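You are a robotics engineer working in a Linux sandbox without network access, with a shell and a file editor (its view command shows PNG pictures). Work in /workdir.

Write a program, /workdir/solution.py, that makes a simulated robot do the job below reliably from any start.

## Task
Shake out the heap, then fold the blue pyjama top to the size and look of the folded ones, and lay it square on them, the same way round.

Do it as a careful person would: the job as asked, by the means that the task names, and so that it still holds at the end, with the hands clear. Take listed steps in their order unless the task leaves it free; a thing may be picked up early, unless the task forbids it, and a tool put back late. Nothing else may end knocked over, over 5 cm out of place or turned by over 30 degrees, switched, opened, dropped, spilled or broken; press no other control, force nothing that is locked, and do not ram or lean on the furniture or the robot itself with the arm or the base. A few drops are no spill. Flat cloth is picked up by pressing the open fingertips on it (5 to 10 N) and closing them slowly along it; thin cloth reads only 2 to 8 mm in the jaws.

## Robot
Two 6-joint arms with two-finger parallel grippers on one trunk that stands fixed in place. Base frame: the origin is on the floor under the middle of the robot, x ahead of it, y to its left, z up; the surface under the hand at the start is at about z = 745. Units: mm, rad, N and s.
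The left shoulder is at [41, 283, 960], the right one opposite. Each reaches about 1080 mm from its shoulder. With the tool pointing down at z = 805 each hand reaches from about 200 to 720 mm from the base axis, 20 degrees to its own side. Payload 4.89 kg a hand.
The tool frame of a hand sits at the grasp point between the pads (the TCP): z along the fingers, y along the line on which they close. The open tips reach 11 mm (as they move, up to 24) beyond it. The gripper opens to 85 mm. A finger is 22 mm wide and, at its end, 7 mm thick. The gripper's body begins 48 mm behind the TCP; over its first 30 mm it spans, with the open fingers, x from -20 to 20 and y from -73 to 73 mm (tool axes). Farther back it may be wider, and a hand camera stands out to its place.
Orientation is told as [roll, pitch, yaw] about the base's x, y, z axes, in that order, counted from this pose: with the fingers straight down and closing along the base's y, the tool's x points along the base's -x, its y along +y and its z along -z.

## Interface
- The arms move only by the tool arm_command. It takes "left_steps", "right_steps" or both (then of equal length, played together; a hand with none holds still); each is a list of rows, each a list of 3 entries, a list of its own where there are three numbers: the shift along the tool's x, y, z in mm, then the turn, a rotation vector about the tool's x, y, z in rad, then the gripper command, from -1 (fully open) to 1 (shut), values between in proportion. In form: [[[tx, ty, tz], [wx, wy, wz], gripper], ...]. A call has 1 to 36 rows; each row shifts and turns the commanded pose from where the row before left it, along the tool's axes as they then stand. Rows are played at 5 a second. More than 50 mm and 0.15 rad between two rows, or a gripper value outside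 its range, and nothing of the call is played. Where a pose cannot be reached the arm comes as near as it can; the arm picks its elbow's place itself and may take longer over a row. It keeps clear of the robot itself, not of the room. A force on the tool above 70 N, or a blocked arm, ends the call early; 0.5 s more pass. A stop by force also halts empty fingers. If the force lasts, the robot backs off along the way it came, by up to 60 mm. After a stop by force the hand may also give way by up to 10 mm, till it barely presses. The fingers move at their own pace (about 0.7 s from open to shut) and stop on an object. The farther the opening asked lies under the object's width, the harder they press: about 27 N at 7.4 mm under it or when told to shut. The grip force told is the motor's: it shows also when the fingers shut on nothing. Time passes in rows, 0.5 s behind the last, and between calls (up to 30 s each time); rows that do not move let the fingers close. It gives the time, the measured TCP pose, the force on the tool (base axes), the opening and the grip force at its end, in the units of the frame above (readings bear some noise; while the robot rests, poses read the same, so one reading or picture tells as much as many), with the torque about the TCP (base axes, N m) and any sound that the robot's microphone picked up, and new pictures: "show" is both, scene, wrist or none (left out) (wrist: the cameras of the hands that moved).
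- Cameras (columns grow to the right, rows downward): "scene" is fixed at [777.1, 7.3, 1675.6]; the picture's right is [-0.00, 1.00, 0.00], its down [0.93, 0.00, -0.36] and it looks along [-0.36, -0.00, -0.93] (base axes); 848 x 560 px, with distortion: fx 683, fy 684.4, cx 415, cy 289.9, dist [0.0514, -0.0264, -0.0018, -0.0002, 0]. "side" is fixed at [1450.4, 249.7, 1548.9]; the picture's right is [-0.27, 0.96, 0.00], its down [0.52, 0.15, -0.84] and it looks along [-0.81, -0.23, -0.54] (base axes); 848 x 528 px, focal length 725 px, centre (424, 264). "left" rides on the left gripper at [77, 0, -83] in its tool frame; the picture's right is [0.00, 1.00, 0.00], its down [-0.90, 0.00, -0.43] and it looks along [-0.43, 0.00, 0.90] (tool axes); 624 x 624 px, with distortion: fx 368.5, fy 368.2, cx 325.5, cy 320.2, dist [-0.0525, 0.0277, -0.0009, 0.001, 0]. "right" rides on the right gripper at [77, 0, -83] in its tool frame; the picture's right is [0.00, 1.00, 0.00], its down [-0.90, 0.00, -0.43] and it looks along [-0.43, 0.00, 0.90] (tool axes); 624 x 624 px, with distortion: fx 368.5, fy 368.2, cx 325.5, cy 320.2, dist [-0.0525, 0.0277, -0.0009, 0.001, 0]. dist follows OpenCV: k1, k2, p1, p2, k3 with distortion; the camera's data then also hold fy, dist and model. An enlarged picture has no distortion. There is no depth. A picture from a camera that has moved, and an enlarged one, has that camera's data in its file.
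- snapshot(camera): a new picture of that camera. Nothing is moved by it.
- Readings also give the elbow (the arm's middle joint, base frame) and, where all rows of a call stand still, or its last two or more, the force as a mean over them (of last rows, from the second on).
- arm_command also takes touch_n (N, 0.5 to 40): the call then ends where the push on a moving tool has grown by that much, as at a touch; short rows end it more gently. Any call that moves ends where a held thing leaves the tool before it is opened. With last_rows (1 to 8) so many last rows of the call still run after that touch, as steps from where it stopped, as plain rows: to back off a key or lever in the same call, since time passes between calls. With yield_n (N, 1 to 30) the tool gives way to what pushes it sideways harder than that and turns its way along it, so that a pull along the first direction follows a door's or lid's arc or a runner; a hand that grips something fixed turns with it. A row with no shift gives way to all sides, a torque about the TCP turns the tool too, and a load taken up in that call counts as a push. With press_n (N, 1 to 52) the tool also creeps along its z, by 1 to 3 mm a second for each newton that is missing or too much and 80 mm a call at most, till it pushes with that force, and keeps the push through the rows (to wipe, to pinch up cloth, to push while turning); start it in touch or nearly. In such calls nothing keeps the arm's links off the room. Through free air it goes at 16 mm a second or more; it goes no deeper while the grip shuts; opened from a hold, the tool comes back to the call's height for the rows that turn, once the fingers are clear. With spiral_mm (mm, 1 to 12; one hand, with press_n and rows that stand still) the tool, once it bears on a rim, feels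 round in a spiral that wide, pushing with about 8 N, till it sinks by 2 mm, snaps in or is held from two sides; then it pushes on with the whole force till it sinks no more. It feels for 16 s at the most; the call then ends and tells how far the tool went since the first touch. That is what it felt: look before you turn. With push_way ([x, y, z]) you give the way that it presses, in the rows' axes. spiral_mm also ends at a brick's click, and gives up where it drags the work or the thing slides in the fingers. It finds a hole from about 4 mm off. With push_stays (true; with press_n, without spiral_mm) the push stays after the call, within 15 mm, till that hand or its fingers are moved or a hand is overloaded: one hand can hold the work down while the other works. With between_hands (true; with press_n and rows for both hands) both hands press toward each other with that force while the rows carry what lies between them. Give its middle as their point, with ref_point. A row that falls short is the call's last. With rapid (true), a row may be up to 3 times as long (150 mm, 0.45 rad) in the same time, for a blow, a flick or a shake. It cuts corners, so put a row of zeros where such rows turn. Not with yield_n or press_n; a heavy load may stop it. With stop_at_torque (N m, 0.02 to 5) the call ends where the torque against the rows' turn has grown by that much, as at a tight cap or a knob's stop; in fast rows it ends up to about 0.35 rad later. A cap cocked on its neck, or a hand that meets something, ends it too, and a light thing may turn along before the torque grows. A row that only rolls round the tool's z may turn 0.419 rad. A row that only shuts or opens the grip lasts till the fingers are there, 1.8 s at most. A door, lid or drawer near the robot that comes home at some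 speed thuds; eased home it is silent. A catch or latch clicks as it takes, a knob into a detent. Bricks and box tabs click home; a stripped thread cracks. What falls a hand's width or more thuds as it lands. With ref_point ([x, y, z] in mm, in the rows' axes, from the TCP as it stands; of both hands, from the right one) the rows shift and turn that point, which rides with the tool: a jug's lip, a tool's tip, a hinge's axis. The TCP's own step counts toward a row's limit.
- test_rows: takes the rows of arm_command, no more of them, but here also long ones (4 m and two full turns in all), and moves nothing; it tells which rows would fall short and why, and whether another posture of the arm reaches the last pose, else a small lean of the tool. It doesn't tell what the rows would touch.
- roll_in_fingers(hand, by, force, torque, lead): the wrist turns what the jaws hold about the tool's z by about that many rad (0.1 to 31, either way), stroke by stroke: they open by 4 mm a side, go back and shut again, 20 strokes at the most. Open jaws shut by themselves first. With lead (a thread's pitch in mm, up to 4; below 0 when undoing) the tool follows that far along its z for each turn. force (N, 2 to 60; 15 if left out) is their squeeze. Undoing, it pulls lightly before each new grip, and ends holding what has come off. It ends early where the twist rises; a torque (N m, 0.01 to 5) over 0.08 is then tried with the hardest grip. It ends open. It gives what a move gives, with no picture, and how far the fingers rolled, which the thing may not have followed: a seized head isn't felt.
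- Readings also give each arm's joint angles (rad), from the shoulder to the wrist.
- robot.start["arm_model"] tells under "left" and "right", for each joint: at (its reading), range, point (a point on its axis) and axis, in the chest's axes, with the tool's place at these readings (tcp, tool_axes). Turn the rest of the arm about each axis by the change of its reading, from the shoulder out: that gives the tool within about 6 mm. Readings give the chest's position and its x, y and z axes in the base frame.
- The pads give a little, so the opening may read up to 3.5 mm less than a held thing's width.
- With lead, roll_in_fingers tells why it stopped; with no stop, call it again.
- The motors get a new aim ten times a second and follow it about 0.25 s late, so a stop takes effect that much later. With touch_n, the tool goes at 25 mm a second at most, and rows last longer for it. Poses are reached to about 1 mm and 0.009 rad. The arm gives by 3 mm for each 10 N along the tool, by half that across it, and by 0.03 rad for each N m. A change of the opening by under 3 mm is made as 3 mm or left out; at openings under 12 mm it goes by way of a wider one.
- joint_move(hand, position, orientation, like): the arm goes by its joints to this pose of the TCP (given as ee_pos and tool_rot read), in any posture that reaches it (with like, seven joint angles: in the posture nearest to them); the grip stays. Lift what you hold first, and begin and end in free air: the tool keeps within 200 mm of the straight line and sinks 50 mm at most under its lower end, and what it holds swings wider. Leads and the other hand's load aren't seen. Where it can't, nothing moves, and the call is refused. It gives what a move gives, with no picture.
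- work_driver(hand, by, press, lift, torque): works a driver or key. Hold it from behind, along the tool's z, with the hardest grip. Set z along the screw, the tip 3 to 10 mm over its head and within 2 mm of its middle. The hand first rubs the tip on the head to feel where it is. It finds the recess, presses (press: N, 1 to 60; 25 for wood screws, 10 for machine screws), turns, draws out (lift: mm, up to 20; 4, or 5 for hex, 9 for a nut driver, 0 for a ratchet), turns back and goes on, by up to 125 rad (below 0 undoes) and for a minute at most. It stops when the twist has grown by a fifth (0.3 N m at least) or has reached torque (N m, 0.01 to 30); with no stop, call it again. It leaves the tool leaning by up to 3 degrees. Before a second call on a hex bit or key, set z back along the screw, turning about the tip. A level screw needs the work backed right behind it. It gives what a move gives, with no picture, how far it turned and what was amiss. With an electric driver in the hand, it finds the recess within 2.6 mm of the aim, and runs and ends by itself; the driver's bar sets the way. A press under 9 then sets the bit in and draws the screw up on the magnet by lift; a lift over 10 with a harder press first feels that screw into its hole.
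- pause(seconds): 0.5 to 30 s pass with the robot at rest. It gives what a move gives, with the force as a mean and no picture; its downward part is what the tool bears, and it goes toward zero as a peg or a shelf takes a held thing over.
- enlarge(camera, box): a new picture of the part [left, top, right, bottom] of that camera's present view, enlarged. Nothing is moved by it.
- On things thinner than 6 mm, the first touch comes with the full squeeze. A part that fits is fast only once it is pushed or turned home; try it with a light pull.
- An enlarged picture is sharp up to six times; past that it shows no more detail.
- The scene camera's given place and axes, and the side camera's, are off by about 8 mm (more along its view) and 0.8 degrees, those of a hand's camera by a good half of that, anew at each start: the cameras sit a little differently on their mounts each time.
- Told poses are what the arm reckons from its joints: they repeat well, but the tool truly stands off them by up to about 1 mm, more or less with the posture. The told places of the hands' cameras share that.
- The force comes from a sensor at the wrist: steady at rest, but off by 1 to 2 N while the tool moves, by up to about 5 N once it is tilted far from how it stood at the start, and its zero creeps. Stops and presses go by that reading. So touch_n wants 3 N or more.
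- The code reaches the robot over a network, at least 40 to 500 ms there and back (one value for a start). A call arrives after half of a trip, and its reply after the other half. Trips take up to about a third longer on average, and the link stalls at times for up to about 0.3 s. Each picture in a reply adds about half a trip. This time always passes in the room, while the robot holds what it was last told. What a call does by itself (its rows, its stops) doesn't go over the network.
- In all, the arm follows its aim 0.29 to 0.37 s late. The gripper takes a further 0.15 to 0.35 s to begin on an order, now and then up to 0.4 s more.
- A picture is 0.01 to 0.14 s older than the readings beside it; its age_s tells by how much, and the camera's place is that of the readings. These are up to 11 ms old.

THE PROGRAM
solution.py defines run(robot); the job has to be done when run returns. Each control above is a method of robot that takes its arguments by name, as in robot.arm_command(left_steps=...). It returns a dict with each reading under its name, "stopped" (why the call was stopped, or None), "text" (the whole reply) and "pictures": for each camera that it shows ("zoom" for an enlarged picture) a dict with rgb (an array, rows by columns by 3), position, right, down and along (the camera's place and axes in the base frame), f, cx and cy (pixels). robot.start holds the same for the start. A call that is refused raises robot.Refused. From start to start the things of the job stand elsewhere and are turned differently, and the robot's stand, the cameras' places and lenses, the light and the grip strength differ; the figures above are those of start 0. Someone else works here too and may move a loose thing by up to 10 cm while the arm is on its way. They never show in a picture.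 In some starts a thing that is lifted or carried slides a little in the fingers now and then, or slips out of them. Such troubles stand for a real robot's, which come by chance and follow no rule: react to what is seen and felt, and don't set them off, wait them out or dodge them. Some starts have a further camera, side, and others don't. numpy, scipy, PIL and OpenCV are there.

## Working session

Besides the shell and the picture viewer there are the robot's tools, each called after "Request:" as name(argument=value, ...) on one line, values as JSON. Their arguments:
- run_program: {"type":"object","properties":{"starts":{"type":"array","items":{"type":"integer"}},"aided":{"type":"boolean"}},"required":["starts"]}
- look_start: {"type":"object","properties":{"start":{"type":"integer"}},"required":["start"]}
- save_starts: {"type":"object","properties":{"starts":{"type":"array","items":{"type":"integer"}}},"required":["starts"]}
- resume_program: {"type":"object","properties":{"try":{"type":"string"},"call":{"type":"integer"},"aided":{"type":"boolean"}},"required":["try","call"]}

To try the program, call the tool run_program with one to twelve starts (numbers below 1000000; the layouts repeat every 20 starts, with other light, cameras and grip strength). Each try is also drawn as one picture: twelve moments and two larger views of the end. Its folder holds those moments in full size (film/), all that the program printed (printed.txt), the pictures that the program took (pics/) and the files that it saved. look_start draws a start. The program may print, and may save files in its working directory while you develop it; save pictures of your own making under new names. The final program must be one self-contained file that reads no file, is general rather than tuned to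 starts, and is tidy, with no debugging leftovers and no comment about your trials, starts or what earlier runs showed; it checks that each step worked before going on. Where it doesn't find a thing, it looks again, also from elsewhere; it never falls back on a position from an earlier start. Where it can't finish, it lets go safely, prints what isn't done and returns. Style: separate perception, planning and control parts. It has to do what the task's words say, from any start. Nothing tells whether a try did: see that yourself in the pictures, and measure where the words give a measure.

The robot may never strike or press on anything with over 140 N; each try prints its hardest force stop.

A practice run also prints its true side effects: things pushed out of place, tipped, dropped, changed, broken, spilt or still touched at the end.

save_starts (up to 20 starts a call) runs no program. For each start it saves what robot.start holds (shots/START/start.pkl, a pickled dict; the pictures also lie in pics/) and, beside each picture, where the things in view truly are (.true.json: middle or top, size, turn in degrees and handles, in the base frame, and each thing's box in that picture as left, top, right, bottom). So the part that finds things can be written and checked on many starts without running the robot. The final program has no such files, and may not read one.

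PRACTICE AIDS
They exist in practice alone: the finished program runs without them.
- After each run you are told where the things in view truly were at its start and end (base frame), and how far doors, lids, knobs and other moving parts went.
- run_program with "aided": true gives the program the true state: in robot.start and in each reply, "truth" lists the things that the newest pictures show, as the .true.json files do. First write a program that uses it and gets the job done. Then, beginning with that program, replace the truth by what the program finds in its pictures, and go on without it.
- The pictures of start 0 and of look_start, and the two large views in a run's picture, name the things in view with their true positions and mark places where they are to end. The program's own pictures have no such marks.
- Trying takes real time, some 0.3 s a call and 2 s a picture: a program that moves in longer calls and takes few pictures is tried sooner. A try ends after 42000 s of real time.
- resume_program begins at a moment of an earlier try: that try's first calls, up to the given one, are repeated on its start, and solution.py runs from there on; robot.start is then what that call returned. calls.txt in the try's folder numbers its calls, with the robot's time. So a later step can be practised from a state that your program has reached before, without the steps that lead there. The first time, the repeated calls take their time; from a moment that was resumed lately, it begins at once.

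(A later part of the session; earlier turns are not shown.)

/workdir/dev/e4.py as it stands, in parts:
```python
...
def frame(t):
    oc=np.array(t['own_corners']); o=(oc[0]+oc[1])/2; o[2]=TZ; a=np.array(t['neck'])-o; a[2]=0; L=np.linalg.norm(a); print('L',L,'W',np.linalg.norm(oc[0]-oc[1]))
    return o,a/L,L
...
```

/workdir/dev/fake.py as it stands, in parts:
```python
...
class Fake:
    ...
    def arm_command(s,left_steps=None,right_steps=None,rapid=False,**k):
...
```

View /tmp/m.png

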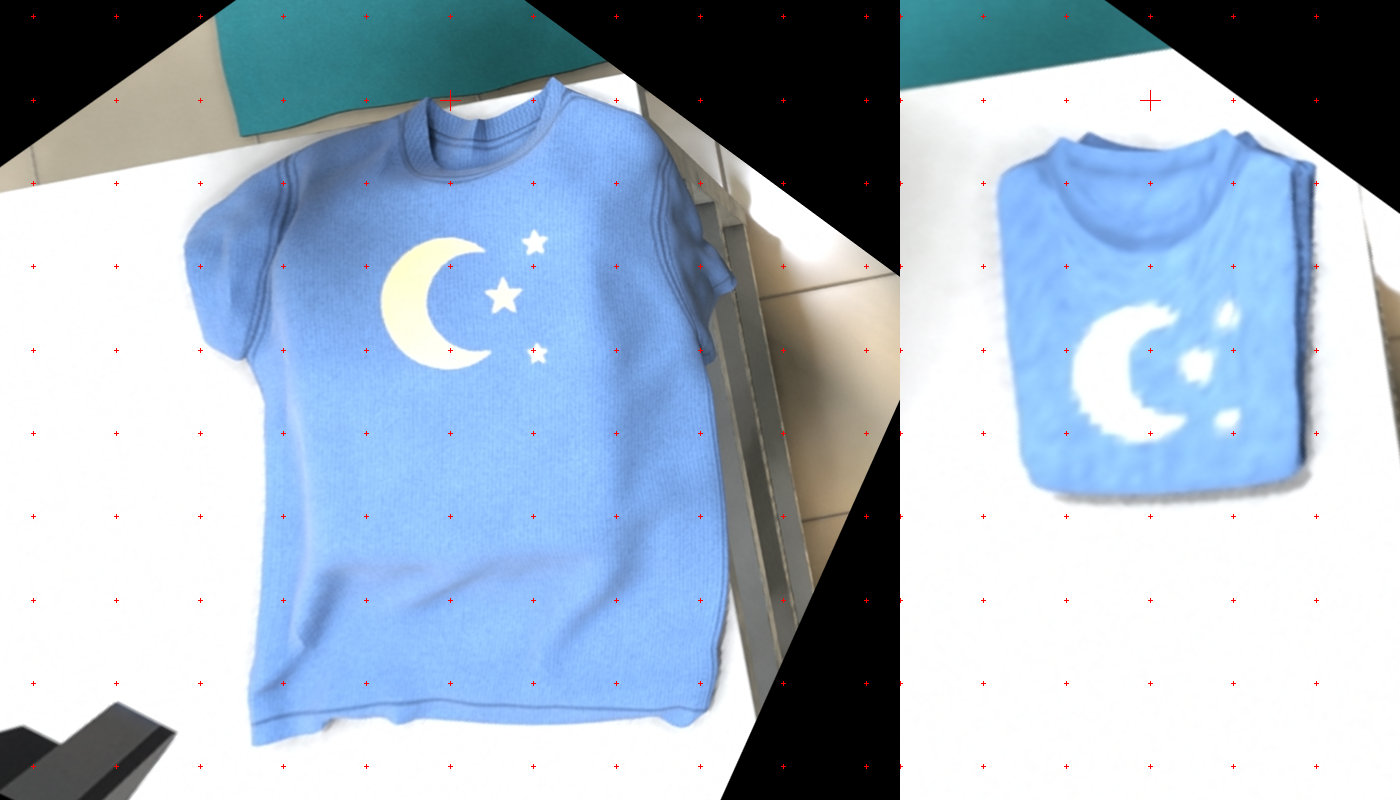

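```bash
mkdir -p /workdir/src; cd /workdir; cat > src/10_base.py <<'E'
"""Shake out a pyjama top, fold it and lay it on the pile of folded ones.

Lengths are in mm and angles in degrees, in the robot's base frame.
"""
from dataclasses import dataclass, field, replace

import cv2
import numpy as np
from scipy import ndimage, optimize
from scipy.spatial.transform import Rotation

HANDS = ("left", "right")
SIDE = {"left": 1, "right": -1}
OTHER = {"left": "right", "right": "left"}
UP = np.array([0.0, 0.0, 1.0])
TABLE_Z = 745.0


class Setback(Exception):
    """A step did not work out; the garment has to be looked at anew."""


def heading(angle):
    """The level unit vector (x, y) at an azimuth."""
    angle = np.radians(angle)
    return np.stack([np.cos(angle), np.sin(angle)], -1)


def azimuth(vector):
    vector = np.asarray(vector)
    return np.degrees(np.arctan2(vector[..., 1], vector[..., 0]))


def wrap(angle, period=360.0):
    return (angle + period / 2) % period - period / 2


def length(vector):
    return np.linalg.norm(vector, axis=-1)


def at_height(xy, z):
    xy = np.asarray(xy, float)[..., :2]
    return np.concatenate([xy, np.broadcast_to(z, xy.shape[:-1])[..., None]], -1)


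@dataclass
class Box:
    """A rectangle on the table; its axis points from the collar to the far edge."""
    centre: np.ndarray
    axis: float
    length: float
    width: float
    top: float = TABLE_Z

    def local(self, xy):
        offset = np.asarray(xy)[..., :2] - self.centre
        return np.stack([offset @ heading(self.axis), offset @ heading(self.axis + 90)], -1)

    def point(self, along, across):
        return self.centre + along * heading(self.axis) + across * heading(self.axis + 90)

    def distance(self, xy):
        """Distance from the outline, below zero inside."""
        excess = np.abs(self.local(xy)) - [self.length / 2, self.width / 2]
        return length(np.maximum(excess, 0)) + np.minimum(excess.max(-1), 0)

E
cat > src/30_motion.py <<'E'

# ---------------------------------------------------------------------------
# Planning: arm motions
# ---------------------------------------------------------------------------

ARM_BASE = {"left": np.array([60.0, 420.0, 960.0]), "right": np.array([60.0, -420.0, 960.0])}
UPPER_ARM, FOREARM, WRIST_OFFSET, WRIST_LINK, TOOL_LENGTH = 425.0, 392.0, 134.0, 100.0, 242.0
FINGERS_DOWN = np.diag([-1.0, 1.0, -1.0])
TIP = 22.0                  # from the TCP to where the fingertips hold cloth
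ROW_SHIFT, ROW_TURN = 48.0, 0.145
LINK_RADII = np.array([50.0, 55.0, 38.0, 40.0, 40.0, 42.0, 22.0, 32.0, 16.0])
ARM_GAP = 25.0              # kept between the two arms
LEANS = np.array([(x, y) for x in range(-72, 73, 6) for y in range(-72, 73, 6)
                  if np.hypot(x, y) <= 72], float)


@dataclass
class Aim:
    """Where a hand's fingertips are to be; the tool may lean as the reach needs it."""
    point: np.ndarray
    yaw: float
    lean: np.ndarray = field(default_factory=lambda: np.zeros(2))   # where the tips point, by how much
    level_tips: bool = False                                        # lean only about the closing line
    rigid: bool = False                                             # lean exactly as given


def tool_rotation(yaw, lean):
    lean = np.radians(np.asarray(lean, float))
    tilt = np.stack([lean[..., 1], -lean[..., 0], np.zeros(lean.shape[:-1])], -1)
    upright = Rotation.from_euler("z", yaw, degrees=True).as_matrix() @ FINGERS_DOWN
    return Rotation.from_rotvec(tilt).as_matrix() @ upright


def aim_of(tcp, rotation):
    """The aim that gives this tool pose."""
    z = rotation[:, 2]
    lean = z[:2] / max(length(z[:2]), 1e-9) * np.degrees(np.arccos(np.clip(-z[2], -1, 1)))
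    spin = tool_rotation(0.0, lean).T @ rotation
    return Aim(tcp + TIP * z, -float(azimuth(spin[:, 0])), lean, rigid=True)


def pose_of(aim):
    rotation = tool_rotation(aim.yaw, aim.lean)
    return aim.point - TIP * rotation[:, 2], rotation


class Posture:
    """The links of one arm as capsules, for any number of tool poses."""

    def __init__(self, hand, tcp, rotation):
        x, y, z = (rotation[..., i] for i in range(3))
        base, wrist = ARM_BASE[hand], tcp - TOOL_LENGTH * z
        spread = np.maximum(length((wrist - base)[..., :2]), WRIST_OFFSET + 1)
        swing = azimuth(wrist - base) + SIDE[hand] * np.degrees(np.arcsin(WRIST_OFFSET / spread))
        out, inward = at_height(heading(swing), 0.0), at_height(heading(swing - 90 * SIDE[hand]), 0.0)
        link = SIDE[hand] * np.cross(inward, z)
        link /= length(link)[..., None]
        knuckle = wrist - WRIST_LINK * link
        ahead, above = ((knuckle - base) * out).sum(-1), knuckle[..., 2] - base[2]
        self.stretch = np.hypot(ahead, above)
        cosine = (UPPER_ARM ** 2 + self.stretch ** 2 - FOREARM ** 2) / (2 * UPPER_ARM * self.stretch)
        rise = (np.arctan2(above, ahead) + np.arccos(np.clip(cosine, -1, 1)))[..., None]
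        elbow = base + UPPER_ARM * (np.cos(rise) * out + np.sin(rise) * UP)
        self.roll = np.degrees(np.arctan2((np.cross(link, -x) * z).sum(-1), (link * -x).sum(-1)))
        self.ahead = ahead
        camera = tcp + 85 * x - 100 * z
        links = [(base + 138 * inward, elbow + 138 * inward), (elbow + 27 * inward, elbow + 147 * inward),
                 (elbow + 7 * inward, knuckle - 127 * inward), (knuckle - 147 * inward, knuckle - 7 * inward),
                 (knuckle - 10 * link, knuckle + 110 * link), (wrist - 20 * z, wrist + 140 * z),
                 (tcp - 72 * z - 45 * y, tcp - 72 * z + 45 * y), (camera, camera - z),
                 (tcp - 50 * z, tcp + 8 * z)]
        self.starts = np.stack([a for a, _ in links], -2)
        self.ends = np.stack([b for _, b in links], -2)

    def workable(self, pile, slack=0.0):
        """Within the joints' range, and clear of the table and the pile."""
        points = np.concatenate([self.starts[..., 2:-1, :], self.ends[..., 2:-1, :]], -2)
        radii = np.tile(LINK_RADII[2:-1], 2)
        ground = TABLE_Z if pile is None else np.where(pile.distance(points) < radii, pile.top, TABLE_Z)
        clear = (points[..., 2] - radii - ground).min(-1) > 12 - slack
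        return (clear & (self.stretch < 803 + slack) & (self.ahead > 140 - slack)
                & (np.abs(self.roll) < 163 + slack))


def arm_gap(left, right, left_index=Ellipsis, right_index=Ellipsis):
    """The least distance between the links of the two arms."""
    p, q = left.starts[left_index][..., :, None, :], right.starts[right_index][..., None, :, :]
    u, v = left.ends[left_index][..., :, None, :] - p, right.ends[right_index][..., None, :, :] - q
    w = p - q
    uu, vv, uv, uw, vw = ((a * b).sum(-1) for a, b in ((u, u), (v, v), (u, v), (u, w), (v, w)))
    s = np.clip((uv * vw - vv * uw) / np.maximum(uu * vv - uv ** 2, 1e-6), 0, 1)
    t = np.clip((uv * s + vw) / vv, 0, 1)
    s = np.clip((uv * t - uw) / uu, 0, 1)
    gaps = length(w + s[..., None] * u - t[..., None] * v) - LINK_RADII[:, None] - LINK_RADII
    return gaps.min((-1, -2))


def choose_leans(aims, before, pile):
    """Fix both tools' leans: as near as can be to those wished for and those before."""
    options = {}
    for hand, aim in aims.items():
        if aim.rigid:
            leans = aim.lean[None]
        elif aim.level_tips:
            leans = np.arange(-40, 41, 4.0)[:, None] * heading(aim.yaw)
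        else:
            leans = aim.lean + LEANS
            leans = leans[length(leans) <= 75]
        rotation = tool_rotation(aim.yaw, leans)
        posture = Posture(hand, aim.point - TIP * rotation[..., 2], rotation)
        cost = length(leans - aim.lean) ** 2
        if before is not None:
            cost = cost + 0.25 * length(leans - before[hand].lean) ** 2
        usable = np.flatnonzero(posture.workable(pile) | aim.rigid)
        if not len(usable):
            return None
        options[hand] = leans, posture, cost, usable[np.argsort(cost[usable])]
    (_, left, left_cost, lefts), (_, right, right_cost, rights) = options["left"], options["right"]
    i, j = lefts[0], rights[0]
    if arm_gap(left, right, i, j) < ARM_GAP + 12 and len(lefts) * len(rights) > 1:
        few = [index[:120:max(1, min(len(index), 120) // 24)] for index in (lefts, rights)]
        i, j = (grid.ravel() for grid in np.meshgrid(*few))
        clear = arm_gap(left, right, i, j) >= ARM_GAP + 12
        if not clear.any():
            return None
        best = np.argmin(np.where(clear, left_cost[i] + right_cost[j], np.inf))
        i, j = i[best], j[best]
    return {hand: replace(aims[hand], lean=options[hand][0][k], rigid=True) for hand, k in zip(HANDS, (i, j))}


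def blend(first, second, share):
    return {hand: Aim(first[hand].point + share * (second[hand].point - first[hand].point),
                      first[hand].yaw + share * (second[hand].yaw - first[hand].yaw),
                      first[hand].lean + share * (second[hand].lean - first[hand].lean)) for hand in HANDS}


def connect(first, second, pile, depth=3):
    """The stations that lead from one pair of fixed aims to the next without a clash."""
    stations = [blend(first, second, share) for share in np.linspace(0, 1, 9)[1:-1]]
    postures = {hand: Posture(hand, *map(np.array, zip(*(pose_of(s[hand]) for s in stations)))) for hand in HANDS}
    moving = [hand for hand in HANDS if first[hand] is not second[hand]]
    if any(np.abs(np.diff(postures[hand].roll)).max() > 180 for hand in moving):
        return None
    if (all(postures[hand].workable(pile, slack=9).all() for hand in moving)
            and arm_gap(*postures.values()).min() >= ARM_GAP):
        return [second]
    if depth == 0:
        return None
    halfway = blend(first, second, 0.5)
    middle = choose_leans({hand: halfway[hand] if hand in moving else first[hand] for hand in HANDS}, None, pile)
    if middle is None:
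        return None
    middle.update({hand: first[hand] for hand in HANDS if hand not in moving})
    head = connect(first, middle, pile, depth - 1)
    tail = head and connect(middle, second, pile, depth - 1)
    return tail and head + tail


def plan_route(start, waypoints, pile):
    """Stations from the start through the waypoints, or None. A hand without an aim stays."""
    route = [start]
    for waypoint in waypoints:
        here = route[-1]
        there = choose_leans({**here, **waypoint}, here, pile)
        if there is None:
            return None
        for hand in HANDS:
            if hand in waypoint:
                roll = [Posture(hand, *pose_of(aim[hand])).roll for aim in (here, there)]
                turn = roll[0] - roll[1]
                there[hand].yaw = here[hand].yaw + turn + wrap(there[hand].yaw - here[hand].yaw - turn)
            else:
                there[hand] = here[hand]
        leg = connect(here, there, pile)
        if leg is None:
            return None
        route += leg
    return route


def sample_route(route, shift=ROW_SHIFT):
    """Tool poses along the route, one pair for each row."""
    fine = [route[0]] + [blend(a, b, share) for a, b in zip(route, route[1:]) for share in np.linspace(0, 1, 7)[1:]]
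    effort = np.zeros(len(fine) - 1)
    for hand in HANDS:
        tcp, rotation = map(np.array, zip(*(pose_of(station[hand]) for station in fine)))
        turn = Rotation.from_matrix(rotation[:-1].transpose(0, 2, 1) @ rotation[1:]).magnitude()
        effort = np.maximum.reduce([effort, length(np.diff(tcp, axis=0)) / shift, turn / ROW_TURN])
    effort = np.r_[0, np.cumsum(effort + 1e-6)]
    poses = []
    for index in np.interp(np.linspace(0, effort[-1], int(effort[-1]) + 2)[1:], effort, np.arange(len(fine))):
        whole = min(int(index), len(fine) - 2)
        poses.append({hand: pose_of(aim) for hand, aim in blend(fine[whole], fine[whole + 1], index - whole).items()})
    return poses

E
cat > /tmp/t.py <<'E'
import pickle,time
exec(open('/workdir/src/10_base.py').read()+open('/workdir/src/30_motion.py').read())
for f in ['runs/007_start2/flat.pkl','runs/007_start0/end.pkl','shots/3/start.pkl']:
    r=pickle.load(open('/workdir/'+f,'rb'))
    for h in HANDS:
        R=Rotation.from_euler('xyz',r[h+'_tool_rot']).as_matrix()@FINGERS_DOWN; p=np.array(r[h+'_ee_pos'])
        P=Posture(h,p,R); a=aim_of(p,R); q,Q=pose_of(a)
        print(h,P.ends[0].round(),r[h+'_elbow'],round(P.roll,1),np.degrees(r[h+'_joint angles'][-1]).round(1),round(a.yaw,1),a.lean.round(1),np.abs(Q-R).max().round(5))
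for h in HANDS:
    print([round(float(Posture(h,*pose_of(Aim(np.array([600,0,800.]),y))).roll)) for y in (0,30,60)])
E
python3 /tmp/t.py
```

```text
left [  93.  281. 1383.] [96.0, 412.1, 1383.2] -1.0 1.1 -0.8 [14.7 -4.2] 0.0
right [ 118. -261. 1373.] [153.0, -387.1, 1373.0] 16.0 16.1 2.5 [13.2 22.7] 0.0
left [-110.  315. 1360.] [-83.0, 443.1, 1359.9] -11.6 11.6 -1.5 [  7.2 -12.5] 0.0
right [-110. -323. 1362.] [-75.9, -450.0, 1362.1] 15.0 15.0 1.5 [ 7.5 15.8] 0.0
left [  42.  283. 1385.] [65.9, 412.0, 1385.1] -10.7 10.7 -0.0 [0. 0.] 0.0
right [  62. -278. 1384.] [91.9, -405.0, 1383.9] 12.9 13.0 -0.0 [0. 0.] 0.0
[-27, -57, -87]
[27, -3, -33]
```

```bash
cd /workdir; cat > src/50_control.py <<'E'

# ---------------------------------------------------------------------------
# Control
# ---------------------------------------------------------------------------

FULL_OPENING = 85.0
PINCH_OPENING, PINCH_FORCE = 38.0, 7.0
HOLDING_WIDTH = 1.2         # the jaws read less than this when they are empty
FIRM_GRIP = 19.0


class Hands:
    """Moves the arms and keeps the newest readings."""

    def __init__(self, robot):
        self.robot = robot
        self.reading = robot.start
        self.pile = None
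        self.opening = {hand: self.width(hand) if self.width(hand) > 12 else 0.0 for hand in HANDS}

    def width(self, hand):
        return self.reading[hand + "_grip_width"]

    def force(self, hand):
        return np.array(self.reading[hand + "_ft_force"], float)

    def pose(self, hand):
        rotation = Rotation.from_euler("xyz", self.reading[hand + "_tool_rot"]).as_matrix() @ FINGERS_DOWN
        return np.array(self.reading[hand + "_ee_pos"], float), rotation

    def aims(self):
        return {hand: aim_of(*self.pose(hand)) for hand in HANDS}

    def holds(self, hand):
        return self.opening[hand] == 0 and self.width(hand) > HOLDING_WIDTH

    def plan(self, waypoints, start=None):
        return plan_route(start or self.aims(), waypoints, self.pile)

    def grip_command(self, hand):
        return float(np.clip(1 - 2 * self.opening[hand] / FULL_OPENING, -1, 1))

    def rows(self, hand, poses):
        tcp, rotation = self.pose(hand)
        rows = []
        for next_tcp, next_rotation in poses:
            rows.append([(rotation.T @ (next_tcp - tcp)).tolist(),
                         Rotation.from_matrix(rotation.T @ next_rotation).as_rotvec().tolist(),
                         self.grip_command(hand)])
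            tcp, rotation = next_tcp, next_rotation
        return rows

    def command(self, rows, **options):
        self.reading = self.robot.arm_command(**{hand + "_steps": r for hand, r in rows.items()}, **options)
        if self.reading["stopped"] and "touch_n" not in options:
            raise Setback("a move ended early: %s" % self.reading["stopped"])

    def stand(self, hands, count=1, **options):
        """Rows that only work the fingers or keep up a press."""
        self.command({hand: [[[0, 0, 0], [0, 0, 0], self.grip_command(hand)]] * count for hand in hands}, **options)

    def follow(self, route, hands=HANDS, shift=ROW_SHIFT, rest=0):
        poses = sample_route(route, shift)
        poses += poses[-1:] * rest
        for first in range(0, len(poses), 36):
            part = poses[first:first + 36]
            rows = {hand: self.rows(hand, [pair[hand] for pair in part]) for hand in hands}
            too_long = any(length(r[0][0]) > 50 or length(r[0][1]) > 0.15 for r in rows.values())
            self.command(rows, **({"rapid": True} if too_long else {}))
        for hand in hands:
            if length(self.pose(hand)[0] - poses[-1][hand][0]) > 15:
                raise Setback("the %s arm fell short of its goal" % hand)

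    def move(self, waypoints, **options):
        route = self.plan(waypoints)
        if route is None:
            raise Setback("no clear way for the arms")
        self.follow(route, [hand for hand in HANDS if any(hand in w for w in waypoints)], **options)

    def press(self, hands, count, force):
        way = np.mean([self.pose(hand)[1].T @ -UP for hand in hands], axis=0)
        self.stand(hands, count, press_n=force, push_way=(way / length(way)).tolist())

    def pinch(self, hands, force=PINCH_FORCE):
        """Press the open fingertips on the cloth below them and close them along it."""
        for _ in range(4):
            self.press(hands, 3, force)
            if all(self.force(hand)[2] > 0.55 * force for hand in hands):
                break
        for hand in hands:
            self.opening[hand] = 0.0
        self.press(hands, 2, force)
        for _ in range(2):
            slack = [hand for hand in hands if self.holds(hand) and self.reading[hand + "_finger_force"] < FIRM_GRIP]
            if not slack:
                break
            for opening in (13.0, 0.0):
                self.opening.update(dict.fromkeys(slack, opening))
                self.stand(slack, 1 if opening else 2)

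    def shake(self, strokes=2, stroke=110.0):
        """Jerk both hands down and up again."""
        poses = {hand: [(self.pose(hand)[0] - drop * UP, self.pose(hand)[1]) for drop in (stroke, stroke, 0, 0) * strokes]
                 for hand in HANDS}
        self.command({hand: self.rows(hand, poses[hand]) for hand in HANDS}, rapid=True)

E
cat > dev/cal.py <<'E'
import re,pickle
def run(robot):
    H=Hands(robot); rng=np.random.default_rng(1); out=[]
    while len(out)<70:
        c=np.array([rng.uniform(480,900),rng.uniform(-150,150),rng.uniform(800,1000)]); az=rng.uniform(0,180)
        mode=rng.integers(3); v=rng.uniform(0,20)*(rng.random()<.5); ln=heading(rng.uniform(-120,120))*rng.uniform(0,35)
        def at(s): return {h:Aim(c+at_height(heading(az),0.)*SIDE[h]*s/2,az-90-[90*SIDE[h],0,45*SIDE[h]][mode],ln-heading(az)*SIDE[h]*v,rigid=True) for h in HANDS}
        route=H.plan([at(340)])
        if route is None or len(route)>3: continue
        st=[at(s) for s in np.linspace(340,40,31)[1:]]
        P={h:Posture(h,*map(np.array,zip(*(pose_of(s[h]) for s in st)))) for h in HANDS}
        g=arm_gap(*P.values())
        if g.min()>-10 or not all(P[h].workable(None)[g>-10].all() for h in HANDS): continue
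        pre=[blend(a,b,t) for a,b in zip(route,route[1:]) for t in (1/3,2/3,1)]
        r=robot.test_rows(**{h+'_steps':H.rows(h,[pose_of(s[h]) for s in pre+st]) for h in HANDS})
        m=re.search(r'row (\d+): ([^;]*); short by ([\d.]+)',r['text'])
        i=int(m.group(1))-1-len(pre) if m else None
        out.append((st,g,r['text'],len(pre)))
        print(round(az),mode,round(v),i,(g[max(i-1,0):i+1].round(),m.group(2)[:24],m.group(3)) if m and i>=0 else r['text'][:100],flush=True)
    pickle.dump([([{h:pose_of(s[h]) for h in HANDS} for s in st],g,t,n) for st,g,t,n in out],open('cal.pkl','wb')); print(r.keys())
E
cat src/10_base.py src/30_motion.py src/50_control.py dev/cal.py > solution.py; python3 - <<'E'
import pickle,os,time
os.chdir('/tmp'); g={'__name__':'__main__'}; exec(open('/workdir/solution.py').read(),g)
class R:
    start=pickle.load(open('/workdir/shots/12/start.pkl','rb'))
    def test_rows(s,left_steps,right_steps): assert len(left_steps)<=36; return {'text':'ok'}
t=time.time(); import io,contextlib
with contextlib.redirect_stdout(io.StringIO()): g['run'](R())
print(time.time()-t)
E
```

```text
1.5785837173461914
```

Request:
run_program(starts=[0], aided=true)

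```text
start 0: the program ran to its end; ended at 7 s after 70 calls; force stops 0; side effects: none; picture: runs/008_start0/film.png
truly, at the start (base frame, mm): blue pyjama top middle [728.0, -218.0, 777.0], its own corners (two of the hem, then the upper outer ends) [[799.0, -268.0, 747.0], [731.0, -227.0, 746.0], [764.0, -114.0, 746.0], [716.0, -311.0, 746.0]], the middle of its top edge [684.0, -135.0, 747.0], 20% lying open; folded pyjama top middle [519.0, 32.0, 776.0], turned 129.0 degrees; folded pyjama top middle [511.0, 32.0, 755.0], turned 126.0 degrees
truly, at the end (base frame, mm): blue pyjama top middle [728.0, -218.0, 777.0], its own corners (two of the hem, then the upper outer ends) [[799.0, -268.0, 747.0], [731.0, -227.0, 746.0], [764.0, -114.0, 746.0], [716.0, -311.0, 746.0]], the middle of its top edge [684.0, -135.0, 747.0], 20% lying open; folded pyjama top middle [519.0, 32.0, 776.0], turned 129.0 degrees; folded pyjama top middle [511.0, 32.0, 755.0], turned 126.0 degrees
would meet the o', '5.0')
90 1 10 None every row is in reach
95 0 0 25 (array([ 4., -6.]), 'the arm would meet the o', '3.0')
34 2 0 None every row is in reach
56 1 0 None every row is in reach
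69 1 10 None every row is in reach
38 1 18 None every row is in reach
145 2 0 None every row is in reach
40 1 11 None every row is in reach
172 2 0 None every row is in reach
109 0 1 26 (array([ -2., -13.]), 'the arm would meet the o', '5.0')
39 1 0 25 (array([-44., -44.]), 'the arm would meet the o', '4.0')
15 2 12 None every row is in reach
6 2 0 None every row is in reach
12 0 0 20 (array([ 3., -3.]), 'the arm would meet the o', '4.0')
99 2 11 None every row is in reach
115 0 1 None every row is in reach
93 1 6 None every row is in reach
150 1 0 None every row is in reach
114 0 0 None every row is in reach
73 1 16 None every row is in reach
31 2 1 None every row is in reach
123 1 9 None every row is in reach
96 2 6 None every row is in reach
36 0 2 None every row is in reach
100 1 0 25 (array([-35., -36.]), 'the arm would meet the o', '4.0')
52 0 0 None every row is in reach
56 0 0 25 (array([ -1., -11.]), 'the arm would meet the o', '4.0')
58 2 0 None every row is in reach
25 2 0 None every row is in reach
59 1 15 None every row is in reach
90 2 0 None every row is in reach
93 1 0 None every row is in reach
63 0 5 None every row is in reach
15 1 13 None every row is in reach
106 1 1 26 (array([-37., -38.]), 'the arm would meet the o', '4.0')
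137 1 3 None every row is in reach
95 2 0 None every row is in reach
180 1 10 None every row is in reach
160 0 7 None every row is in reach
98 0 0 None every row is in reach
127 1 17 None every row is in reach
172 1 0 None every row is in reach
14 2 0 None every row is in reach
135 0 0 None every row is in reach
26 0 0 None every row is in reach
142 2 0 None every row is in reach
7 1 0 15 (array([ 9., -0.]), 'the arm would meet the o', '5.0')
1 0 0 18 (array([ 0., -6.]), 'the arm would meet the o', '4.0')
133 0 0 None every row is in reach
59 0 3 None every row is in reach
123 2 0 25 (array([-15., -24.]), 'the arm would meet the o', '4.0')
148 2 0 None every row is in reach
159 0 7 None every row is in reach
146 0 0 None every row is in reach
118 0 0 None every row is in reach
115 2 11 None every row is in reach
171 1 4 None every row is in reach
96 1 12 None every row is in reach
123 1 14 None every row is in reach
9 0 0 None every row is in reach
dict_keys(['stopped', 'text', 'every row is in reach', 'truth', 'pictures'])
```

```bash
cd /workdir; grep -E "short|pinched|hang" runs/007_start22/printed.txt | cut -c1-200 | sed -n 5,12p; cat > /tmp/t.py <<'E'
import pickle,re
exec(open('/workdir/src/10_base.py').read()+open('/workdir/src/30_motion.py').read())
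out=pickle.load(open('/workdir/runs/008_start0/cal.pkl','rb'))
print([ (int(g[-1]),int(g[24])) for st,g,t,n in out if t.startswith('every')])
print([t for st,g,t,n in out if not t.startswith('every')][:2])
E
python3 /tmp/t.py
```

```text
hang own [[868.0, 142.0, 1197.0], [868.0, -147.0, 1196.0], [858.0, -150.0, 877.0], [863.0, 202.0, 888.0]] neck [848.0, 11.0, 824.0] open 0.16 topz 1217.0
  short left 6 [834.8 433.4 784.6] [839. 429. 783.] []
  short right 8 [639.5 218.5 781.8] [632. 222. 783.] []
  short left 119 [698.7 211.5 895.8] [706. 205. 777.] ['left hand out of reach, approached as far as the arm can: row 17 (row 17: the arm would meet the other arm; short by 17.0 mm and 0.035 rad)', 'r
  short right 111 [843.   64.1 887.3] [866.  76. 779.] ['left hand out of reach, approached as far as the arm can: row 17 (row 17: the arm would meet the other arm; short by 17.0 mm and 0.035 rad)', '
  pinched t 64.4 real 2317 l: [702.2, 208.5, 882.6] F[0.6, -0.1, -0.5] w0.0 f35.6 r: [845.7, 62.1, 876.3] F[-0.1, 1.8, 1.0] w0.0 f35.3
line hang t 68.0 real 2333 l: [740.8, 252.9, 1145.6] F[0.4, 0.7, -0.1] w0.0 f35.6 r: [915.0, 113.1, 1145.1] F[-0.1, -0.1, 0.7] w0.0 f35.0
hang own [[844.0, 389.0, 751.0], [653.0, 191.0, 754.0], [849.0, 37.0, 773.0], [1058.0, 288.0, 747.0]] neck [956.0, 123.0, 747.0] open 0.71 topz 779.0
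[(-55, -20), (-47, -6), (-29, 12), (-20, 29), (-49, 0), (-43, -12), (-35, -4), (-52, -9), (-54, -24), (-39, -8), (-34, 15), (-50, -17), (-34, 0), (-60, -30), (-27, 18), (-62, -30), (-31, 17), (-40, 7), (-43, -23), (-58, -26), (-49, -1), (-36, 12), (-51, -14), (-43, -14), (-39, 0), (-42, -7), (-51, -3), (-50, -11), (-55, -17), (-40, 4), (-46, -16), (-49, -43), (-28, 15), (-26, 12), (-50, -12), (-46, -9), (-38, -8), (-12, 33), (-50, 0), (-32, 16), (-67, -43), (-64, -36), (-54, -15), (-61, -30), (-52, -13), (-54, -7), (-33, 15), (-56, -16), (-20, 9), (-53, -6), (-53, -5), (-25, 22), (-43, -29), (-28, 10), (-41, 3), (-59, -24)]
['left hand would fall short: row 27 (row 27: the arm would meet the other arm; short by 4.0 mm and 0.0 rad; another posture of the arm reaches the last pose)', 'right hand would fall short: row 33 (row 33: joint 3 at its end (1 is at the shoulder); short by 7.0 mm and 0.0 rad; no clear posture reaches the last pose from here; it does with the tool turned by [0.07, -0.244, 0.035] rad about the base axes)']
```

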